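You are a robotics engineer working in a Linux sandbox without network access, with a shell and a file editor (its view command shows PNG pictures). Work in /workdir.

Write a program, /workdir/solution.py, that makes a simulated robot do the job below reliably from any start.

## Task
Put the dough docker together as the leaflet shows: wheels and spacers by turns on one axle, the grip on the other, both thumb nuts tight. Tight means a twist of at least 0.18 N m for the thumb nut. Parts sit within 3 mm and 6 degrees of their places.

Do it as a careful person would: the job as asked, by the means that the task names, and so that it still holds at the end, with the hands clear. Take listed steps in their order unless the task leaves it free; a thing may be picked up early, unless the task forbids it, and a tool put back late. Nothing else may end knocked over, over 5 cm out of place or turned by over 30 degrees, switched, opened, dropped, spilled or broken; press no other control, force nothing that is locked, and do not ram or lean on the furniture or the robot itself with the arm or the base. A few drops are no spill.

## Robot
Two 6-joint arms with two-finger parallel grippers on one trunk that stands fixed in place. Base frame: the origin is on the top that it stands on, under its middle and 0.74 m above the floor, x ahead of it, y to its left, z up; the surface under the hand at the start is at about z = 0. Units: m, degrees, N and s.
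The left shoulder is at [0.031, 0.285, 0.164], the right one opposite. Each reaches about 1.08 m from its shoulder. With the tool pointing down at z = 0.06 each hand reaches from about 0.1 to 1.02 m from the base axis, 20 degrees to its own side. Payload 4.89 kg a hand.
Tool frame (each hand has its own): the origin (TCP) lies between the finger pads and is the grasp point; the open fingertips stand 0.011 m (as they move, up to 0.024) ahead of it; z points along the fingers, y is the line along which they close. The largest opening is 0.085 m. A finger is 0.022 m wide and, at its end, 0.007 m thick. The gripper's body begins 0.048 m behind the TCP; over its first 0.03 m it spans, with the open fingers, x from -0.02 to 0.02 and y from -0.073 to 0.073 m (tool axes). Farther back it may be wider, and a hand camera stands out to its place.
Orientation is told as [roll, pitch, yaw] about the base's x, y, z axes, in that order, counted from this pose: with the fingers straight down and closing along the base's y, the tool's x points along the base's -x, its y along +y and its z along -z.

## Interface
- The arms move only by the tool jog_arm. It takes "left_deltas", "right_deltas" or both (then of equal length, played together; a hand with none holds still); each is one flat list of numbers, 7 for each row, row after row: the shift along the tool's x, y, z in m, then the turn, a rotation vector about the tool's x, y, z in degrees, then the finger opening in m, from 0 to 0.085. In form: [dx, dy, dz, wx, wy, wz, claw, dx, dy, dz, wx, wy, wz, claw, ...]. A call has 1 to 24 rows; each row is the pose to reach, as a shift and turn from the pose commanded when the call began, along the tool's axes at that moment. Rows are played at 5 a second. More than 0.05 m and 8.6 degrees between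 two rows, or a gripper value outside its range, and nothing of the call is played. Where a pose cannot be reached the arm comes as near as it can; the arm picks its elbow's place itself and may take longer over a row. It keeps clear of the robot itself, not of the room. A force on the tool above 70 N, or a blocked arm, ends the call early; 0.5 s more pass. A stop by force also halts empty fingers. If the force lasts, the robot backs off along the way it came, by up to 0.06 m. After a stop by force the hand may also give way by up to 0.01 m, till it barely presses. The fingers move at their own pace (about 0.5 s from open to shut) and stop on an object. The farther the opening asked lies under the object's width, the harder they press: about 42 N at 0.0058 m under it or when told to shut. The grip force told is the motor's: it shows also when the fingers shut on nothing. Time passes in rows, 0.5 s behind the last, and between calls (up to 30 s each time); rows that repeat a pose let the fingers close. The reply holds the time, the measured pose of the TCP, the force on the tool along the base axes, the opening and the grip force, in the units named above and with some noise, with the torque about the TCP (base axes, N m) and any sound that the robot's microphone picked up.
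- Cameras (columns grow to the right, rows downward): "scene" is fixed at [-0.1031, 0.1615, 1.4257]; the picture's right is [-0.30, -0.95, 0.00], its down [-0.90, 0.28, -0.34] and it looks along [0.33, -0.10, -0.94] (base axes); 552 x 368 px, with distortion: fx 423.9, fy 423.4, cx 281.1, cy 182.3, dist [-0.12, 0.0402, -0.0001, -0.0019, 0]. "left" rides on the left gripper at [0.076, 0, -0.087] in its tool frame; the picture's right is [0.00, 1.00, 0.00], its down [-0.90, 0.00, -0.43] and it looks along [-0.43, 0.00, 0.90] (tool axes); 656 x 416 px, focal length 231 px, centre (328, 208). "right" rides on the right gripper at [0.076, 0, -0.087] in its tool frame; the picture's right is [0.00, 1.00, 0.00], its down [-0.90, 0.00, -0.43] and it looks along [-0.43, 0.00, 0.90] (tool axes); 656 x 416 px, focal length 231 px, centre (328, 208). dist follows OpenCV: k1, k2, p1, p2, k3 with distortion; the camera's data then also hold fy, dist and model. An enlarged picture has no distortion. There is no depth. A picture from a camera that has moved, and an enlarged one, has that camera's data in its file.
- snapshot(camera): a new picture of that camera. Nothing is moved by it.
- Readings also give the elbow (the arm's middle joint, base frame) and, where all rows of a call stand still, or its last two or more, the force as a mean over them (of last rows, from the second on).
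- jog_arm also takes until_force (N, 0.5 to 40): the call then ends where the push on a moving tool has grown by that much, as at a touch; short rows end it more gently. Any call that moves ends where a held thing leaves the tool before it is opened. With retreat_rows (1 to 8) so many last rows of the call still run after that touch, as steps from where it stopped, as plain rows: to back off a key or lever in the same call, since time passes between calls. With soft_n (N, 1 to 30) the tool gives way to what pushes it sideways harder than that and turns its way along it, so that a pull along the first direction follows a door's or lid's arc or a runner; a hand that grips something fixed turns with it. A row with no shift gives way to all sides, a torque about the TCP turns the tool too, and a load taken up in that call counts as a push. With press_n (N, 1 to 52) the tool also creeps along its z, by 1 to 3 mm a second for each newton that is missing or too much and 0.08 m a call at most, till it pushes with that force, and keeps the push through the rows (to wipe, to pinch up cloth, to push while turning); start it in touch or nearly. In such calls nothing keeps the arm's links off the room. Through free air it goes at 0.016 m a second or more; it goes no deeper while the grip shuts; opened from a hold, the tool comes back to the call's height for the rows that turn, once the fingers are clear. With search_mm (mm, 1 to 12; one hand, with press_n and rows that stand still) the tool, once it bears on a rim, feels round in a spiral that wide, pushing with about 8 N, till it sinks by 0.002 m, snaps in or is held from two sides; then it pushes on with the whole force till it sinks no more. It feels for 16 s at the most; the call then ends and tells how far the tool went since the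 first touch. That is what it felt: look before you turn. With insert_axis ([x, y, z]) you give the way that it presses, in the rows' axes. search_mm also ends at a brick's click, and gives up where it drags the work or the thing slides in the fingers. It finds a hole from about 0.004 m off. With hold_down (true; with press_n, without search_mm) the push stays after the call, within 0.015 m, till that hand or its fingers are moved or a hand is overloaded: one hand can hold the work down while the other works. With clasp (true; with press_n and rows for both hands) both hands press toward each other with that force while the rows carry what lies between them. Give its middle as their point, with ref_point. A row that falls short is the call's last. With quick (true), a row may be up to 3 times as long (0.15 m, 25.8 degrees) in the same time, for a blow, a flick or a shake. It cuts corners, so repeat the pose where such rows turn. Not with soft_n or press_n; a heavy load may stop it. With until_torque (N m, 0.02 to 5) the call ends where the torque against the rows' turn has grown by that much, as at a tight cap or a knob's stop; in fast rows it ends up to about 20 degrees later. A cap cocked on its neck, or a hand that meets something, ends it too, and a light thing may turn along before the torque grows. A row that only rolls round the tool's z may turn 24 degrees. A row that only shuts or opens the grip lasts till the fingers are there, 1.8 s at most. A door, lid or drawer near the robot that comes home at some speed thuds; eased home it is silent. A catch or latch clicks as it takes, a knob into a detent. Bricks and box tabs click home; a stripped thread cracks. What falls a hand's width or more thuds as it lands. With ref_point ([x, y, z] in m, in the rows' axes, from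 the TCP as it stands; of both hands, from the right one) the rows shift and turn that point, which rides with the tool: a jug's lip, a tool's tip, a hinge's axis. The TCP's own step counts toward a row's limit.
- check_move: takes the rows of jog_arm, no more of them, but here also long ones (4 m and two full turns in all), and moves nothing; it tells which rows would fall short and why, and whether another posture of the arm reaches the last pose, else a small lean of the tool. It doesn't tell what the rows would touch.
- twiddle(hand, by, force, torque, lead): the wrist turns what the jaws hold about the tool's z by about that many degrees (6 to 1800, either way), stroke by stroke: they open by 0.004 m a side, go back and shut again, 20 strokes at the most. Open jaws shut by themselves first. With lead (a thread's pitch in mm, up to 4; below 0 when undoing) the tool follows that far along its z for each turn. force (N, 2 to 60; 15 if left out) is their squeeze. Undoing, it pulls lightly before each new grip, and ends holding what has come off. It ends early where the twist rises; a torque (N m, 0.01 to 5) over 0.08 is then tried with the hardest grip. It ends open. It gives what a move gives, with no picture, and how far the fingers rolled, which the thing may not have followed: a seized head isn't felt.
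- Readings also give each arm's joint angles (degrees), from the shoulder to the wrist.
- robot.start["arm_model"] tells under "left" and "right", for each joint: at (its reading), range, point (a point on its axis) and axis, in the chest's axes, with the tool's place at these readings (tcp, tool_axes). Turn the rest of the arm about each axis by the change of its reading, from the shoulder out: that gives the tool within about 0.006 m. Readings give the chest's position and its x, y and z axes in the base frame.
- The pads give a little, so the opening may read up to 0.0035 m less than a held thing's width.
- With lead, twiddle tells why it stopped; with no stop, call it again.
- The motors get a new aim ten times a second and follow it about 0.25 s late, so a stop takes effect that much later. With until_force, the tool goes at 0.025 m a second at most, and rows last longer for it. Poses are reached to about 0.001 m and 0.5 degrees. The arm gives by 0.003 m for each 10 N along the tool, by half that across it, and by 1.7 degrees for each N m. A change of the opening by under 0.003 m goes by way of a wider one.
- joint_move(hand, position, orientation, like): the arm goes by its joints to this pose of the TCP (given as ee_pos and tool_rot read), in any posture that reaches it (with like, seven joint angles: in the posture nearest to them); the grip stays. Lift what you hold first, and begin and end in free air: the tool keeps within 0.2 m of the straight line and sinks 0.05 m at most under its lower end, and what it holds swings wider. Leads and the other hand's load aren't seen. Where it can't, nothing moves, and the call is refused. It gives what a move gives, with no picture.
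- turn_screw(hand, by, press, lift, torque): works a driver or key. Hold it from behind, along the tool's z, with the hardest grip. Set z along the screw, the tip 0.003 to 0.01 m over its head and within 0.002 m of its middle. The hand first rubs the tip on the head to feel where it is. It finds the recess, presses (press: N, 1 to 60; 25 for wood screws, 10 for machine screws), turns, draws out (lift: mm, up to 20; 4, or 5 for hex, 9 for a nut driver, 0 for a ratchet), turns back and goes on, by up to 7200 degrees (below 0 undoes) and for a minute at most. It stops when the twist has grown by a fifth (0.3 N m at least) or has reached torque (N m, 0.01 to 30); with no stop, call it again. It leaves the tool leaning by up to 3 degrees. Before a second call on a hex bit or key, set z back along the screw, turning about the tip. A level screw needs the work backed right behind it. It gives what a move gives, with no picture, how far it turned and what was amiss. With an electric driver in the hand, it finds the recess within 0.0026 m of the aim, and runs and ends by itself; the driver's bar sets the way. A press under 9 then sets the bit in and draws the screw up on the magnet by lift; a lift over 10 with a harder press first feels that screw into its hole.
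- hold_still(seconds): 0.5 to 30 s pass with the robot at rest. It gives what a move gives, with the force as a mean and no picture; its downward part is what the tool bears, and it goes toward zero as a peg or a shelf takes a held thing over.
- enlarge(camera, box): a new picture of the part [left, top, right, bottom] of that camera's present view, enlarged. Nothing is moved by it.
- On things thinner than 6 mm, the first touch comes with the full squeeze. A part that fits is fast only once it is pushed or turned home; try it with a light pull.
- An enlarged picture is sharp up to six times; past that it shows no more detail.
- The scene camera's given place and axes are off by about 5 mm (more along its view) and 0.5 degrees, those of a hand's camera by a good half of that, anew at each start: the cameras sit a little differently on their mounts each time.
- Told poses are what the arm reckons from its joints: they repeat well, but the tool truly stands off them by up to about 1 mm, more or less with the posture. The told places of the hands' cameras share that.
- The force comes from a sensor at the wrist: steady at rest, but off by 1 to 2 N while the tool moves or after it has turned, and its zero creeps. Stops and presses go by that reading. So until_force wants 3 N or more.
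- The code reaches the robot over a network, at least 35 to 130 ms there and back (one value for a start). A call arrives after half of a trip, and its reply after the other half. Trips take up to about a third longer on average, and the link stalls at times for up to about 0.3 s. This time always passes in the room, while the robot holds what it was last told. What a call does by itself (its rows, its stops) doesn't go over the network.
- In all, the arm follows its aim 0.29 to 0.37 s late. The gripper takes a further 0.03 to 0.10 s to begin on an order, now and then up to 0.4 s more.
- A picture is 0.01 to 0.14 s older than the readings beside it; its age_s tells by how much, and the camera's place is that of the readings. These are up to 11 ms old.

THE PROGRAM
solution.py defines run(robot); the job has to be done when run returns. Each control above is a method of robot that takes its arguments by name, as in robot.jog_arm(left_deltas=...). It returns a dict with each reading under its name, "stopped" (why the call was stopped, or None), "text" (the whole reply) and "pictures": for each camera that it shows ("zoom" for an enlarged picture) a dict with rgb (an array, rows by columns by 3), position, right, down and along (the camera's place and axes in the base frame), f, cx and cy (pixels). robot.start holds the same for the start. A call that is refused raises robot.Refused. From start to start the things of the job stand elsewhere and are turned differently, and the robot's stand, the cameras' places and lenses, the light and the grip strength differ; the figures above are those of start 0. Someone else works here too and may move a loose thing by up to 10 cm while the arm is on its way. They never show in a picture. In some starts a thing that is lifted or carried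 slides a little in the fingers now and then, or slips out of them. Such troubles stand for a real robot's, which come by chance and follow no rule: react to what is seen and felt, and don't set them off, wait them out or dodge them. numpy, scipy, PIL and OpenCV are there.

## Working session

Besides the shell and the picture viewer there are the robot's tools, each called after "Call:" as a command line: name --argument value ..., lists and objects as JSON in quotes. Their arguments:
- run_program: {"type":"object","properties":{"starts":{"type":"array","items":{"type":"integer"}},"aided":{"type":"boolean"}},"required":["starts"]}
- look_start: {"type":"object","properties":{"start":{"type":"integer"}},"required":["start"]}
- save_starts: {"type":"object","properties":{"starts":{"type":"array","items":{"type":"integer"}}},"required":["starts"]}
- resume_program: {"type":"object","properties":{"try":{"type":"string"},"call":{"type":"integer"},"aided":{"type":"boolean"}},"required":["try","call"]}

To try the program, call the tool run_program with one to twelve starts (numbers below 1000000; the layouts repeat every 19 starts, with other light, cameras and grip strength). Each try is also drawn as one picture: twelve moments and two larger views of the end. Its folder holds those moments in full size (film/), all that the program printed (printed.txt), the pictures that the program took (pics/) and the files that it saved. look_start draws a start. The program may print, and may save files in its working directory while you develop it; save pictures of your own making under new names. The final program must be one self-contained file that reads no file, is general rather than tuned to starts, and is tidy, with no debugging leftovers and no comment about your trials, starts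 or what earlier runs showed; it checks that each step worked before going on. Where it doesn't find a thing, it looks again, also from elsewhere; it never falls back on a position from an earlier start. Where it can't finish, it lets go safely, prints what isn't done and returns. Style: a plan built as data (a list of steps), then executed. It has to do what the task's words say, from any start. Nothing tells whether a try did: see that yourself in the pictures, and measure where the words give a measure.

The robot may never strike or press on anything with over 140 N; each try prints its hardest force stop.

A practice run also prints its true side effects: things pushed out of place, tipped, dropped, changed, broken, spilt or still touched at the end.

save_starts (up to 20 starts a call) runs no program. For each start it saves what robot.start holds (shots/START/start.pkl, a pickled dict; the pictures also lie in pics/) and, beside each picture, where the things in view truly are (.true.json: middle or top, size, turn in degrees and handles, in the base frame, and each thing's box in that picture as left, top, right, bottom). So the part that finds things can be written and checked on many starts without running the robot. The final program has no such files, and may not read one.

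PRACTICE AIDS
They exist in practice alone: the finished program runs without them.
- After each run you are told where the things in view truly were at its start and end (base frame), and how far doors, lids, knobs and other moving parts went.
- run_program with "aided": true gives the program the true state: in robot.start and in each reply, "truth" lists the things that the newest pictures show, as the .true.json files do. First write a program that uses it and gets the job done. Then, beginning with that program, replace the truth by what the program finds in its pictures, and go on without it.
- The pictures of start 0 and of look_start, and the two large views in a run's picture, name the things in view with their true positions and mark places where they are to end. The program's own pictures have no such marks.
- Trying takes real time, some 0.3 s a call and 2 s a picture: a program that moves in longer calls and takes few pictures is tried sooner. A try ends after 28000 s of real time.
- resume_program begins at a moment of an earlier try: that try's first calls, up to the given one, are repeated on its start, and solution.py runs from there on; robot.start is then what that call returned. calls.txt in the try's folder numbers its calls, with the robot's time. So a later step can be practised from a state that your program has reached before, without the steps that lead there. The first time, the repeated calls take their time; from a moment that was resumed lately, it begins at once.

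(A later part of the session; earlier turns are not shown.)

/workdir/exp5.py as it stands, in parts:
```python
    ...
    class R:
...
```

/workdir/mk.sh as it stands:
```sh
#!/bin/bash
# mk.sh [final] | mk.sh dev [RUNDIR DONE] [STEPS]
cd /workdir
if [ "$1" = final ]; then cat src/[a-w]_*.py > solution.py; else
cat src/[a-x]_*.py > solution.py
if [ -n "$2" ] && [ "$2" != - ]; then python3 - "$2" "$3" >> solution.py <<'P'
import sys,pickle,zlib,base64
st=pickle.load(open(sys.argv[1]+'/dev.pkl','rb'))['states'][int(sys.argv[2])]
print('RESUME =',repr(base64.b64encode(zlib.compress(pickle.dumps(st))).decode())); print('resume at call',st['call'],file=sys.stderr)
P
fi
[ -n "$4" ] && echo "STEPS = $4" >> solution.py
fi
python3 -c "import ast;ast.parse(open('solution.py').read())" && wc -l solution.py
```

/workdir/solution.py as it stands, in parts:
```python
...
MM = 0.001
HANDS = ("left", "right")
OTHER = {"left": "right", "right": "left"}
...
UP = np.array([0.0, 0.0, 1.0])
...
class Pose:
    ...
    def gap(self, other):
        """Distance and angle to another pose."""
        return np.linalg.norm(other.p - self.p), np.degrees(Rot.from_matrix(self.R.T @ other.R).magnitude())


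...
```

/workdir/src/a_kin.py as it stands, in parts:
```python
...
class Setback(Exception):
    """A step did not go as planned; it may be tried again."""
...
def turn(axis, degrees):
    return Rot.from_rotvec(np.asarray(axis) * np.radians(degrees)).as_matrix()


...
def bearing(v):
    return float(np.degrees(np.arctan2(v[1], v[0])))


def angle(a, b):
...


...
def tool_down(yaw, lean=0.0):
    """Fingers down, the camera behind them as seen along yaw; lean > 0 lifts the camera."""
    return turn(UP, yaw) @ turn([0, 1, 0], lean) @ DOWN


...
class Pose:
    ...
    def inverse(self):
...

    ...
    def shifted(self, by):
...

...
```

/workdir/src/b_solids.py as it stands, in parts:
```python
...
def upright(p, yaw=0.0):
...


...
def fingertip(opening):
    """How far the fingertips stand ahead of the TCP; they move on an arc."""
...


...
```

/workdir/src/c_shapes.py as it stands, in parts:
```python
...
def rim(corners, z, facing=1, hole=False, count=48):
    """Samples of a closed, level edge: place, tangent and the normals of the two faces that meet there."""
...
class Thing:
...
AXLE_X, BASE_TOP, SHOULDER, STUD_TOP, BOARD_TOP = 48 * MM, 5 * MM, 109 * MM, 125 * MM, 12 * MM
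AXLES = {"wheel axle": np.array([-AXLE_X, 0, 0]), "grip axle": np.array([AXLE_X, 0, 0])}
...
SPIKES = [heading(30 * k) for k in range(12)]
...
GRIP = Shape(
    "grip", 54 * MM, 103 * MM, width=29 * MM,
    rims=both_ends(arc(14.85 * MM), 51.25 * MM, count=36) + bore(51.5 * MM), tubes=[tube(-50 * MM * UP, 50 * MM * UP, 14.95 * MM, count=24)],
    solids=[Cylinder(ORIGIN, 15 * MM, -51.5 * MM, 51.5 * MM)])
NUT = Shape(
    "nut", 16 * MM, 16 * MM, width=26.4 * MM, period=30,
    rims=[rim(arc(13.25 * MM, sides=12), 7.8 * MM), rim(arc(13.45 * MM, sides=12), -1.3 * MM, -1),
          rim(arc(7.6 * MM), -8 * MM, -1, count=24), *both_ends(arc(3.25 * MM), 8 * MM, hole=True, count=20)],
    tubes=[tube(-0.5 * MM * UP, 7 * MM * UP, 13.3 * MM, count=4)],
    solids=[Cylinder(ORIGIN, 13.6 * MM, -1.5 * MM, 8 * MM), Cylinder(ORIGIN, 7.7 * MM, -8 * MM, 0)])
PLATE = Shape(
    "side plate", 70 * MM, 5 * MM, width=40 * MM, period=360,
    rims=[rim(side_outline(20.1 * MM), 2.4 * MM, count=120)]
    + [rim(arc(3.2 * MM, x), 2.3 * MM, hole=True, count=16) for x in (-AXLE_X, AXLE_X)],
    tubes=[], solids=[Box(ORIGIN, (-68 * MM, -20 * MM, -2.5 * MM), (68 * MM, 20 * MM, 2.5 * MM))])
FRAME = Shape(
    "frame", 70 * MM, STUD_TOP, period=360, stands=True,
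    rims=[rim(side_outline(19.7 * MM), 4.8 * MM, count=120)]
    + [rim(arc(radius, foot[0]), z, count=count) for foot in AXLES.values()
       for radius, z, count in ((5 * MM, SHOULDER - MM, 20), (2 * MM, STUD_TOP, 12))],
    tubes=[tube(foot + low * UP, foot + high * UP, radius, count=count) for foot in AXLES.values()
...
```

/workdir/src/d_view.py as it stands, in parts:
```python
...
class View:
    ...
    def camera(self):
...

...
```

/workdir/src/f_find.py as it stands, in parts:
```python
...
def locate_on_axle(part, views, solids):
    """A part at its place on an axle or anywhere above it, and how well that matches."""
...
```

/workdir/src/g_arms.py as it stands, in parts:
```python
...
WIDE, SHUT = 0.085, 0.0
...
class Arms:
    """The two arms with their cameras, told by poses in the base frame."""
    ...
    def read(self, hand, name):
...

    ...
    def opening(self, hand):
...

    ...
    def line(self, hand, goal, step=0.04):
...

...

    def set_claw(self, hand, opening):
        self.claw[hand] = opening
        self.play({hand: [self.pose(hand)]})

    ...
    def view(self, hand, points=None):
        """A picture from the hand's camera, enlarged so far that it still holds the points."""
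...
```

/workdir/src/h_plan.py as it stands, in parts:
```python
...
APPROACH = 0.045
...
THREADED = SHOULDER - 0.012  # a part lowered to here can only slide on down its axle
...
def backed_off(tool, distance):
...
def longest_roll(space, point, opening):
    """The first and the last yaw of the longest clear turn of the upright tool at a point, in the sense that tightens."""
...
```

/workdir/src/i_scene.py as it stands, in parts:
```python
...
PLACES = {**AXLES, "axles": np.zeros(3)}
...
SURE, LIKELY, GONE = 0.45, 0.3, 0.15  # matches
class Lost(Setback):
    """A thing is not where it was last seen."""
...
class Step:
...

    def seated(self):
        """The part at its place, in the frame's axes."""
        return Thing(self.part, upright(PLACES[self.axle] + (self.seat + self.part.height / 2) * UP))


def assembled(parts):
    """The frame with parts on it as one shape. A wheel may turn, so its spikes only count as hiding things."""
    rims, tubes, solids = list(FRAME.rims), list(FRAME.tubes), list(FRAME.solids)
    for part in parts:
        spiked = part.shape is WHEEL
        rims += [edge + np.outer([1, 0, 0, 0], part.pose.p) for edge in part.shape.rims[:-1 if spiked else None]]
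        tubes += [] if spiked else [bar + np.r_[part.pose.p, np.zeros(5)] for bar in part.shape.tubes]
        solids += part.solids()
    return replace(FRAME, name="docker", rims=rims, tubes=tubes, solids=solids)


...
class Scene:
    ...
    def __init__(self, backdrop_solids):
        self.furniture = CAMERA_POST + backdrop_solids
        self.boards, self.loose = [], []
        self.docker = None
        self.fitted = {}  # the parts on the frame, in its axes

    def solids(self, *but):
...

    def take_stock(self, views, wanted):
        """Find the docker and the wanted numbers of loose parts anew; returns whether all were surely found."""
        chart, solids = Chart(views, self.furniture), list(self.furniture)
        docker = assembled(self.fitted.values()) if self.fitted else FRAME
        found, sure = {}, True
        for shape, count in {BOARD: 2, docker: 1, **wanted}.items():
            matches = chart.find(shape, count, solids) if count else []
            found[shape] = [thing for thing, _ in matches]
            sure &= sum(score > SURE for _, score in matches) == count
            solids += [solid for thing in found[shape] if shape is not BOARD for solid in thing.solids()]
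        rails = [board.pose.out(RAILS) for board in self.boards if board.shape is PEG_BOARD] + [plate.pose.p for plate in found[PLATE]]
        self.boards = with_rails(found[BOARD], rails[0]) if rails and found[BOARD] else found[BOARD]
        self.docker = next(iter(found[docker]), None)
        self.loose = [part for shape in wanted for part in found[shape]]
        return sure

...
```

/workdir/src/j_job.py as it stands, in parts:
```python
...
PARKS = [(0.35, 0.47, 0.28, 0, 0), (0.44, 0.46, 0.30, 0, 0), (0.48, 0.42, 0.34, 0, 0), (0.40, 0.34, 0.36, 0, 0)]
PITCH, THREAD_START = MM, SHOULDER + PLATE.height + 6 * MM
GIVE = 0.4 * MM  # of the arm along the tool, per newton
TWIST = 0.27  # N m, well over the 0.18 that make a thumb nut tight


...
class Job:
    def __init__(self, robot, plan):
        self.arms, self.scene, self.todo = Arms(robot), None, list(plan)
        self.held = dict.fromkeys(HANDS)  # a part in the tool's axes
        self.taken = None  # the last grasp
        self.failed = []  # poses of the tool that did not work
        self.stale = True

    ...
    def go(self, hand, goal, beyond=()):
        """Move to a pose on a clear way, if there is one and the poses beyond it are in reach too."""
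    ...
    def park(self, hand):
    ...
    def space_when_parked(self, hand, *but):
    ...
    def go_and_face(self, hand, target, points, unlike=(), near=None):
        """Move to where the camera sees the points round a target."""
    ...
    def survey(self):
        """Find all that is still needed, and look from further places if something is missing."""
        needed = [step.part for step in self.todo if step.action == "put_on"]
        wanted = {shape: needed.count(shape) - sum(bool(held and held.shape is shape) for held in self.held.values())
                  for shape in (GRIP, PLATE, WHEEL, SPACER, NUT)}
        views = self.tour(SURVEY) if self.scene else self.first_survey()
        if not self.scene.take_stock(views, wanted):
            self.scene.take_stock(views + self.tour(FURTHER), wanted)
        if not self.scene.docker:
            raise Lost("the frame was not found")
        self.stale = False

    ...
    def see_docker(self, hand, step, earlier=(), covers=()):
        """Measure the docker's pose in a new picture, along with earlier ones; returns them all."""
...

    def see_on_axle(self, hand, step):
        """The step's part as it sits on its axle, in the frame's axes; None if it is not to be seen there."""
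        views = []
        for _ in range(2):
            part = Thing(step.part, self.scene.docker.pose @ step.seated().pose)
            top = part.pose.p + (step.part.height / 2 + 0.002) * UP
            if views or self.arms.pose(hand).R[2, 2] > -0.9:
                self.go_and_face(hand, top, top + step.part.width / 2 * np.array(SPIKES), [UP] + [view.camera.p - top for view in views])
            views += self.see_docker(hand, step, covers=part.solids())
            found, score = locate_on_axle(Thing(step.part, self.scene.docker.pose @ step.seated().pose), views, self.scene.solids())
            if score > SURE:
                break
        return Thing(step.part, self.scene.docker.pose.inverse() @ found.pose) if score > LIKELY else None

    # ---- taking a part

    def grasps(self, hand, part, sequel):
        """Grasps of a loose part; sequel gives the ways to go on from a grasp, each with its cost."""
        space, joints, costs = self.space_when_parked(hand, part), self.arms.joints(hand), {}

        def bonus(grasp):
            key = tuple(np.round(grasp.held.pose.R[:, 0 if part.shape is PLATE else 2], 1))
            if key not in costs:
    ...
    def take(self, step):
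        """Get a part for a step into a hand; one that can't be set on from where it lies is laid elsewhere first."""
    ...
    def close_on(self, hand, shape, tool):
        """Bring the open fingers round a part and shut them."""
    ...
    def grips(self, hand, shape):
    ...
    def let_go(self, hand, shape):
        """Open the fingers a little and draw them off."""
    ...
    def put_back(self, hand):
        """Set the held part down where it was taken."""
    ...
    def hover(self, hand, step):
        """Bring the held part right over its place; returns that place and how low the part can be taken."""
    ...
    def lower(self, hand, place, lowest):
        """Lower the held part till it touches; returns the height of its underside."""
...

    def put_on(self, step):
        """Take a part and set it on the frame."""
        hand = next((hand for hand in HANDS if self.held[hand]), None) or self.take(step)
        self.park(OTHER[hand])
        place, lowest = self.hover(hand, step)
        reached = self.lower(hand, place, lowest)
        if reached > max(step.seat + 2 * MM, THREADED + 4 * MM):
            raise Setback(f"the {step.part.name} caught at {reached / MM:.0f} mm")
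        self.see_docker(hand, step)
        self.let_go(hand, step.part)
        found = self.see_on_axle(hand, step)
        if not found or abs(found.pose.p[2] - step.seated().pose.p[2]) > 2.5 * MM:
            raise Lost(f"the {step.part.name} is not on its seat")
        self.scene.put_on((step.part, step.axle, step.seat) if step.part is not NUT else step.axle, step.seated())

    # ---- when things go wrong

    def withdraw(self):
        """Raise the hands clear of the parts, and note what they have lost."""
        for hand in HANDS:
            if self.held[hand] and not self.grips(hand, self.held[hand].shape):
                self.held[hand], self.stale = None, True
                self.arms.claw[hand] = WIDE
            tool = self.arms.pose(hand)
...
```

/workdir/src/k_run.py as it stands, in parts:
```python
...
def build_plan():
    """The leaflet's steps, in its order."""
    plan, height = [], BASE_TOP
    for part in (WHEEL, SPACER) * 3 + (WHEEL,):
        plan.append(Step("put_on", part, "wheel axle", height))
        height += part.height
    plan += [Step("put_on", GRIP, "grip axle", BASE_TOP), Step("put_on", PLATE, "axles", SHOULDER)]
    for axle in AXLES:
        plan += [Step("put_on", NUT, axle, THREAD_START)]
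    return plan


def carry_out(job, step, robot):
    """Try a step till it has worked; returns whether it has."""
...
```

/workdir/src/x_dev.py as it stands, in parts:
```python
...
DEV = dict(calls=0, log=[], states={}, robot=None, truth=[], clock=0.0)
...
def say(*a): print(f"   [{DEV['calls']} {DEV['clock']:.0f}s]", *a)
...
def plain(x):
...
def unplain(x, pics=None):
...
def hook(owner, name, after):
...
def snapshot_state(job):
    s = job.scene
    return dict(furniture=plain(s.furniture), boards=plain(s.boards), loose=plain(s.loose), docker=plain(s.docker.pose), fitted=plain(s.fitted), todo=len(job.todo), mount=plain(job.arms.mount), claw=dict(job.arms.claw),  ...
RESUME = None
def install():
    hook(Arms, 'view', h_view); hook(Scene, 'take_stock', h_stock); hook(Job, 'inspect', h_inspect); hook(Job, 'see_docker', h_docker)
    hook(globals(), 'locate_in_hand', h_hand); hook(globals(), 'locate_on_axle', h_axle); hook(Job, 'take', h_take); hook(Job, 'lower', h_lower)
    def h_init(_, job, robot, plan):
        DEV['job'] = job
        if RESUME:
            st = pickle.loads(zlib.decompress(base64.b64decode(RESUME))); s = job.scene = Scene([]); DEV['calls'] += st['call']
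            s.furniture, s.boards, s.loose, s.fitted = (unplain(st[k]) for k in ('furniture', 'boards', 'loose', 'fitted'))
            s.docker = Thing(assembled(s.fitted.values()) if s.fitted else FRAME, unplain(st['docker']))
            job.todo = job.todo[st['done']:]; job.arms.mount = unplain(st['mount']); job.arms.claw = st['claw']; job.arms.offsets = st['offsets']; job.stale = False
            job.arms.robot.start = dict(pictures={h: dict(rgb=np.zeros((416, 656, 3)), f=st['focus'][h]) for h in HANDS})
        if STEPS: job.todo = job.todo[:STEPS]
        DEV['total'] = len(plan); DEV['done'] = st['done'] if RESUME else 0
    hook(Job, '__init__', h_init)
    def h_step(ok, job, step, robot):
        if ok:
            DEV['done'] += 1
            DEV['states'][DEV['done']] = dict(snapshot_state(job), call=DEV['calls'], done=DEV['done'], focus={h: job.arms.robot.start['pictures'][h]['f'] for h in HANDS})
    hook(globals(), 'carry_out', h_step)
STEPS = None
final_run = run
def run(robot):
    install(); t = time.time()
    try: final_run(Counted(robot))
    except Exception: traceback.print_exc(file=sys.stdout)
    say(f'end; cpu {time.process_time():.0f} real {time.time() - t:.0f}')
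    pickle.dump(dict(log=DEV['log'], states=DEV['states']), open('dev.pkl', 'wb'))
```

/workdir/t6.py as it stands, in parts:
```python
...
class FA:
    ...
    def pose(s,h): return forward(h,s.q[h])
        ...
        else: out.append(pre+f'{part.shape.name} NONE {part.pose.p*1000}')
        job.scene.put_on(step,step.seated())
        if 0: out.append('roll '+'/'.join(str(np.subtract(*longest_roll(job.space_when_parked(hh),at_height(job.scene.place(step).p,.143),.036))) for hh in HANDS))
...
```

```bash
cd /workdir && python3 - <<'E'
p='src/g_arms.py'; s=open(p).read()
s=s.replace('''    def set_claw(self''','''    def roll(self, hand, degrees, step=24, wait=0, **options):
        """Turn the tool about its own axis after waiting so many rows; returns why it was stopped, if it was."""
        angles = [0] * wait + list(np.linspace(0, degrees, int(np.ceil(abs(degrees) / step)) + 1)[1:])
        rows = [float(x) for a in angles for x in (0, 0, 0, 0, 0, a, self.claw[hand])]
        self.readings = self.robot.jog_arm(**{f"{hand}_deltas": rows}, **options)
        return self.readings["stopped"]

    def set_claw(self''')
open(p,'w').write(s)

p='src/i_scene.py'; s=open(p).read()
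a=s.index('    def put_on(self'); b=s.index('    def take_stock')
s=s[:a]+'''    def note(self, step, part):
        """Note how a step's part sits on the frame; None if it does not."""
        self.fitted = {key: value for key, value in {**self.fitted, step: part}.items() if value}
        self.docker.shape = assembled(self.fitted.values())

    def excess(self, step):
        """How far a step's part is above its seat."""
        return self.fitted[step].pose.p[2] - step.seated().pose.p[2]

'''+s[b:]
s=s.replace('''    """The frame with parts on it as one shape. A wheel may turn, so its spikes only count as hiding things."""
''','''    """The frame with parts on it as one shape. A wheel may turn, so its spikes only count as hiding things."""
    if not parts:
        return FRAME
''').replace("docker = assembled(self.fitted.values()) if self.fitted else FRAME","docker = assembled(self.fitted.values())")
s=s.replace('''    def seated(self):
        """The part at its place, in the frame's axes."""
        return Thing(self.part, upright(PLACES[self.axle] + (self.seat + self.part.height / 2) * UP))
''','''    def seated(self, excess=0.0, spin=0.0):
        """The part at its place, or so far above it, in the frame's axes."""
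        return Thing(self.part, upright(PLACES[self.axle] + (self.seat + excess + self.part.height / 2) * UP, spin))
''')
s=s.replace("self.fitted = {}  # the parts on the frame, in its axes","self.fitted = {}  # for each step begun, its part on the frame, in the frame's axes")
open(p,'w').write(s)

p='src/j_job.py'; s=open(p).read()
s=s.replace('''PITCH, THREAD_START = MM, SHOULDER + PLATE.height + 6 * MM
GIVE = 0.4 * MM  # of the arm along the tool, per newton
TWIST = 0.27  # N m, well over the 0.18 that make a thumb nut tight
''','''PITCH, THREAD = MM, 6 * MM  # a nut takes the thread this far above its seat
GIVE = 0.35 * MM  # of the arm along the tool, per newton
SNUG, TWIST = 0.1, 0.27  # N m; a thumb nut is tight from 0.18 on
''')
s=s.replace('''        self.arms, self.scene, self.todo = Arms(robot), None, list(plan)
''','''        self.arms, self.scene, self.plan = Arms(robot), None, plan
''')
s=s.replace('''        needed = [step.part for step in self.todo if step.action == "put_on"]
''','''        needed = [step.part for step in self.plan if not self.scene or step not in self.scene.fitted]
''')
a=s.index('    def see_on_axle('); b=s.index('    # ---- taking a part')
s=s[:a]+'''    def see_on_axle(self, hand, step):
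        """Measure how a step's part sits on its axle."""
        self.scene.note(step, None)
        views = []
        for _ in range(2):
            part = Thing(step.part, self.scene.docker.pose @ step.seated().pose)
            top = part.pose.p + (step.part.height / 2 + 0.002) * UP
            if views or angle(self.arms.pose(hand).R[:, 2], -UP) > 20:
                self.go_and_face(hand, top, top + step.part.width / 2 * np.array(SPIKES), [UP] + [view.camera.p - top for view in views])
            views += self.see_docker(hand, step, covers=part.solids())
            found, score = locate_on_axle(Thing(step.part, self.scene.docker.pose @ step.seated().pose), views, self.scene.solids())
            if score > SURE:
                break
        if score < LIKELY:
            raise Lost(f"the {step.part.name} is not on the frame")
        local = self.scene.docker.pose.inverse() @ found.pose
        self.scene.note(step, step.seated(local.p[2] - step.seated().pose.p[2], bearing(local.R[:, 0]) if step.part is NUT else 0))

'''+s[b:]
a=s.index('    def put_on(self'); b=s.index('    # ---- when things go wrong')
s=s[:a]+'''    def put_on(self, step, excess=0.0):
        """Take a part and set it on the frame, where it comes to rest so far above its seat."""
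        hand = next((hand for hand in HANDS if self.held[hand]), None) or self.take(step)
        self.park(OTHER[hand])
        place, lowest = self.hover(hand, step)
        reached = self.lower(hand, place, lowest)
        if reached > max(step.seat + excess + 2 * MM, THREADED + 4 * MM):
            raise Setback(f"the {step.part.name} caught at {reached / MM:.0f} mm")
        self.see_docker(hand, step)
        self.let_go(hand, step.part)
        self.see_on_axle(hand, step)

    def slide_on(self, step):
        if step not in self.scene.fitted:
            self.put_on(step)
        if abs(self.scene.excess(step)) > 2.5 * MM:
            raise Setback(f"the {step.part.name} is not on its seat")
        self.scene.note(step, step.seated())

    # ---- screwing a nut on

    def screw_on(self, step):
        if step not in self.scene.fitted:
            self.put_on(step, THREAD)
        hand, first_yaw, last_yaw = self.best_roll(step)
        self.park(OTHER[hand])
        self.arms.claw[hand] = NUT.width + 0.01
        if not self.go(hand, backed_off(self.on_nut(step, first_yaw), APPROACH)):
            raise Setback("no way to the nut")
        self.see_on_axle(hand, step)
        tight = self.run_down(hand, step, first_yaw, last_yaw)
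        self.let_go(hand, NUT)
        self.see_on_axle(hand, step)
        if not tight or self.scene.excess(step) > 2 * MM:
            raise Setback("the nut is not tight yet")
        self.scene.note(step, step.seated())

    def on_nut(self, step, yaw):
        """The pose of the upright tool with its pads on the nut's rim."""
        nut = self.scene.docker.pose @ self.scene.fitted[step].pose
        return Pose(nut.p + (fingertip(NUT.width) - 2 * MM) * UP, tool_down(yaw))

    def best_roll(self, step):
        """The hand that has the longest strokes at a nut, with the yaws between which it can turn."""
        def length(option):
            hand, first_yaw, last_yaw = option
            return min(first_yaw - last_yaw, 330) - 100 * self.arms.pose(hand).gap(self.on_nut(step, 0))[0]

        point = self.on_nut(step, 0).p - max(self.scene.excess(step), 0) / 2 * UP
        hand, first_yaw, last_yaw = max(((hand, *longest_roll(self.space_when_parked(hand, self.scene.docker), point, NUT.width + 0.01))
                                         for hand in HANDS), key=length)
        if first_yaw - last_yaw < 60:
            raise Setback("no room to turn the nut")
        return hand, first_yaw, last_yaw

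    def run_down(self, hand, step, first_yaw, last_yaw):
        """Turn a nut stroke by stroke, pressing so that the frame stays put; returns whether it came tight."""
        flats = bearing((self.scene.docker.pose @ self.scene.fitted[step].pose).R[:, 0]) + 15
        yaw, total, snug = first_yaw, 0, False
        while total < 360 * (THREAD / PITCH + 3):
            start = first_yaw - (first_yaw - flats) % 30
            self.arms.roll(hand, yaw - start)
            self.close_on(hand, NUT, self.on_nut(step, start)) if not total else self.regrip(hand, self.on_nut(step, start))
            free = self.arms.read(hand, "ft_force")[2]
            sweep = min(start - last_yaw, 300)
            if snug and self.wring(hand, sweep):
                return self.ease(hand, free)
            snug = not snug and bool(self.arms.roll(hand, sweep, wait=2, press_n=10, until_torque=SNUG))
            turned = (start - bearing(-self.arms.pose(hand).R[:, 0]) + 15) % 360 - 15
            self.ease(hand, free)
            yaw = flats = start - turned
            total += max(turned, 30)
            self.scene.note(step, step.seated(max(self.scene.excess(step) - PITCH * turned / 360, 0)))
        return False

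    def regrip(self, hand, tool):
        self.arms.line(hand, tool)
        self.arms.set_claw(hand, SHUT)
        if not self.grips(hand, NUT):
            self.arms.set_claw(hand, NUT.width + 0.01)
            raise Lost("the fingers did not shut on the nut")

    def wring(self, hand, sweep):
        """Turn on in small steps under a firm press; returns whether the twist was reached."""
        zero = self.arms.read(hand, "ft_torque")[2]
        for k in range(int(min(sweep, 90) / 5)):
            self.arms.roll(hand, 5, step=2.5, wait=1 if k else 8, press_n=30)
            if self.arms.read(hand, "ft_torque")[2] - zero > TWIST:
                return True
        return False

    def ease(self, hand, free):
        """Take the press off, then open the fingers."""
        for _ in range(3):
            press = self.arms.read(hand, "ft_force")[2] - free
            if press > 4:
                self.arms.line(hand, self.arms.pose(hand).shifted(press * GIVE * UP))
        self.arms.set_claw(hand, NUT.width + 0.01)
        return True

'''+s[b:]
s+='''
    def finish(self):
        """Set down what the hands hold, and move them aside."""
        self.withdraw()
        for hand in HANDS:
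            if self.held[hand]:
                self.put_back(hand)
        for hand in HANDS:
            self.park(hand)
'''
open(p,'w').write(s)

p='src/k_run.py'; s=open(p).read()
s=s.replace('Step("put_on", part','Step("slide_on", part').replace('Step("put_on", GRIP','Step("slide_on", GRIP').replace('Step("put_on", PLATE','Step("slide_on", PLATE')
s=s.replace('''    for axle in AXLES:
        plan += [Step("put_on", NUT, axle, THREAD_START)]
    return plan
''','''    return plan + [Step("screw_on", NUT, axle, SHOULDER + PLATE.height) for axle in AXLES]
''')
a=s.index('def run(robot)')
s=s[:a]+'''def run(robot):
    plan = build_plan()
    job, todo = Job(robot, plan), list(plan)
    while todo and carry_out(job, todo[0], robot):
        print(f"done, {todo.pop(0)}")
    try:
        job.finish()
    except (Setback, robot.Refused) as trouble:
        print(f"the hands could not be moved aside: {trouble}")
    for step in todo:
        print(f"NOT done, {step}")
'''
open(p,'w').write(s)

p='src/x_dev.py'; s=open(p).read()
s=s.replace("fitted=plain(s.fitted), todo=len(job.todo),","fitted=plain({job.plan.index(k): v for k, v in s.fitted.items()}),")
s=s.replace('''            s.docker = Thing(assembled(s.fitted.values()) if s.fitted else FRAME, unplain(st['docker']))
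            job.todo = job.todo[st['done']:]; job''','''            s.fitted = {plan[k]: v for k, v in s.fitted.items()}; s.docker = Thing(assembled(s.fitted.values()), unplain(st['docker']))
            job''')
s=s.replace('''        if STEPS: job.todo = job.todo[:STEPS]
        DEV['total'] = len(plan); DEV['done'] = st['done'] if RESUME else 0
''','''        DEV['done'] = DEV['first'] = st['done'] if RESUME else 0
''')
s=s.replace('''    hook(globals(), 'carry_out', h_step)
''','''    hook(globals(), 'carry_out', h_step)
    inner = carry_out
    def limited(job, step, robot):
        k = job.plan.index(step)
        if k < DEV['first']: return True
        if STEPS and k >= DEV['first'] + STEPS: raise SystemExit
        return inner(job, step, robot)
    globals()['carry_out'] = limited
    def h_roll(stop, arms, hand, degrees, **k):
        if 'press_n' in k:
            P = arms.pose(hand); say(f"roll {degrees:.0f} press {k['press_n']}", P.p * 1000, f'yaw {bearing(-P.R[:, 0]):.1f} F', arms.read(hand, 'ft_force'), 'T', (arms.read(hand, 'ft_torque') * 100).round(), f'open {arms.opening(hand)*1000:.1f}', 'STOP' if stop else '',
              [(t['name'][:2], t['centre'], t['yaw']) for t in DEV['truth'] if t['name'] == 'docker frame' or (t['name'] == 'thumb nut' and np.linalg.norm(P.p - t['centre']) < .04)] or '')
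    hook(Arms, 'roll', h_roll)
''')
s=s.replace("    except Exception: traceback","    except SystemExit: pass\n    except Exception: traceback")
open(p,'w').write(s)
E
sed -i 's/if step.action!=.put_on.: continue/if not any(t.shape is step.part for t in job.scene.loose): continue/; s/job.scene.put_on(step,step.seated())/job.scene.note(step,step.seated())/' t6.py
./mk.sh dev - 0 3
```

```text
1979 solution.py
```

Call:
run_program --starts '[57]' --aided true

```text
start 57: the program ran to its end; ended at 175 s after 115 calls; force stops 0; side effects: none; picture: runs/013_start57/film.png
truly, at the start (base frame, m): docker frame middle [0.251, 0.029, 0.063], turned -100.0 degrees; spiked wheel middle [0.293, 0.357, 0.02], turned 64.0 degrees; spiked wheel middle [0.211, 0.171, 0.02], turned 73.0 degrees; spacer middle [0.3, -0.148, 0.019], turned 77.0 degrees; spiked wheel middle [0.39, 0.348, 0.02], turned -158.0 degrees; spiked wheel middle [0.346, 0.178, 0.02], turned 5.0 degrees; wooden grip middle [0.326, -0.348, 0.014], turned -1.0 degrees; side plate middle [0.44, -0.165, 0.027], turned -90.0 degrees; thumb nut middle [0.382, -0.098, 0.02], turned -129.0 degrees; thumb nut middle [0.389, -0.145, 0.02], turned -78.0 degrees; dough docker leaflet middle [0.605, 0.03, 0.133], turned -90.0 degrees; drying board middle [0.355, -0.18, 0.019], turned -90.0 degrees; rack foot middle [0.645, 0.45, 0.013], turned -90.0 degrees; drying board middle [0.339, 0.254, 0.006], turned -95.0 degrees
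truly, at the end (base frame, m): docker frame middle [0.251, 0.029, 0.063], turned -101.0 degrees; spiked wheel middle [0.293, 0.357, 0.02], turned 64.0 degrees; spacer middle [0.179, -0.15, 0.007], turned -137.0 degrees; spiked wheel middle [0.26, 0.076, 0.042], turned 64.0 degrees; spacer middle [0.26, 0.076, 0.028], turned 70.0 degrees; spiked wheel middle [0.26, 0.076, 0.013], turned 154.0 degrees; spacer middle [0.146, -0.092, 0.007], turned 116.0 degrees; spiked wheel middle [0.346, 0.178, 0.02], turned 5.0 degrees; wooden grip middle [0.326, -0.348, 0.014], turned -1.0 degrees; side plate middle [0.44, -0.165, 0.027], turned -90.0 degrees; thumb nut middle [0.382, -0.098, 0.02], turned -129.0 degrees; thumb nut middle [0.389, -0.145, 0.02], turned -78.0 degrees; drying board middle [0.339, 0.254, 0.006], turned -95.0 degrees; drying board middle [0.355, -0.18, 0.019], turned -90.0 degrees; dough docker leaflet middle [0.605, 0.03, 0.133], turned -90.0 degrees
40,-165,28) wh(293,358,21) wh(346,178,21) wh(391,348,21) wh(211,171,20) sp(300,-148,19) sp(179,-150,8) sp(146,-92,7) nu(382,-98,21) nu(389,-145,21)
   [28 54s] inspect left wheel [390.4 347.6  21.2] tilt 0 yaw 22.4 m 0.86 err [ 0.4 -0.4  1.2] ttilt 0
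   [36 68s] took left lean 0 from vertical 0 opening 57.4 grip 22.0
   [39 72s] docker 1 [259.6  75.9] yaw -100.4 z 0.5 m 0.91 err [-0.1 -0.3  0. ] ttilt 0
   [42 75s] in hand shift [0.  0.6 0.3] turn [ 0.1 -0.1 -0. ] m 0.73
   [43 75s] docker 2 [259.5  76.1] yaw -100.4 z 0.2 m 0.84 err [-0.1 -0.2 -0.3] ttilt 0
   [47 84s] lowered to 56.6 (lowest 57.8) off [0.6 0.3] F [ 0.2 -0.1 -0.3] 
   [48 84s] docker 1 [259.4  76.3] yaw -100.6 z 1.0 m 0.83 err [-0.4  0.1  0.5] ttilt 0
   [51 87s] docker 1 [259.2  76.3] yaw -100.5 z 0.8 m 0.81 err [-0.5  0.1  0.3] ttilt 0
   [51 87s] on axle [0.5 0.  0.3] tilt 0.4 m 0.63
done, slide on: wheel, wheel axle, 5 mm up
   [60 101s] inspect right spacer [ 300.  -148.1   19.2] tilt 0 yaw -0.7 m 0.88 err [-0.  -0.1  0.2] ttilt 0
   [68 113s] took right lean 0 from vertical 0 opening 21.7 grip 21.6
   [71 117s] docker 1 [260.1  76.4] yaw -100.6 z 1.1 m 0.76 err [0.3 0.2 0.6] ttilt 0
   [74 120s] in hand shift [-0.5 -0.3  0.3] turn [ 0.3  0.6 -0. ] m 0.82
   [75 120s] docker 2 [260.   76.5] yaw -100.6 z 1.0 m 0.64 err [0.2 0.3 0.5] ttilt 0
   [79 129s] lowered to 55.0 (lowest 55.7) off [0.3 0.2] F [-0.1 -0.8 -0.3] 
   [80 129s] docker 1 [259.6  76.5] yaw -100.7 z 1.4 m 0.65 err [-0.3  0.4  0.9] ttilt 0
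   [83 132s] docker 1 [260.   76.5] yaw -100.7 z 1.0 m 0.68 err [0.1 0.3 0.5] ttilt 0
   [83 132s] on axle [ 0.2 -0.2  0.4] tilt 0.1 m 0.86
done, slide on: spacer, wheel axle, 21 mm up
   [92 145s] inspect left wheel [210.9 171.3  20.4] tilt 0 yaw 12.6 m 0.84 err [-0.1  0.3  0.4] ttilt 0
   [100 156s] took left lean 0 from vertical 0 opening 57.4 grip 22.1
   [103 160s] docker 1 [260.2  76.2] yaw -100.9 z 0.6 m 0.72 err [0.1 0.1 0.1] ttilt 0
   [106 162s] in hand shift [-0.1  0.2 -0. ] turn [-0.1 -0.1 -0.1] m 0.71
   [107 162s] docker 2 [260.2  76.4] yaw -100.9 z 0.6 m 0.80 err [0.1 0.2 0.1] ttilt 0
   [111 172s] lowered to 57.3 (lowest 57.9) off [-0.4 -0.4] F [-0.1  0.  -0.1] 
   [112 172s] docker 1 [259.9  76.5] yaw -100.9 z 1.1 m 0.75 err [-0.2  0.4  0.6] ttilt 0
   [115 175s] docker 1 [259.5  76.3] yaw -100.6 z 0.7 m 0.82 err [-0.3  0.1  0.2] ttilt 0
   [115 175s] on axle [ 0.2 -0.4 -0. ] tilt 0.3 m 0.56
done, slide on: wheel, wheel axle, 34 mm up
   [115 175s] end; cpu 61 real 161
```

```bash
cd /workdir && ./mk.sh dev
```

```text
1978 solution.py
```

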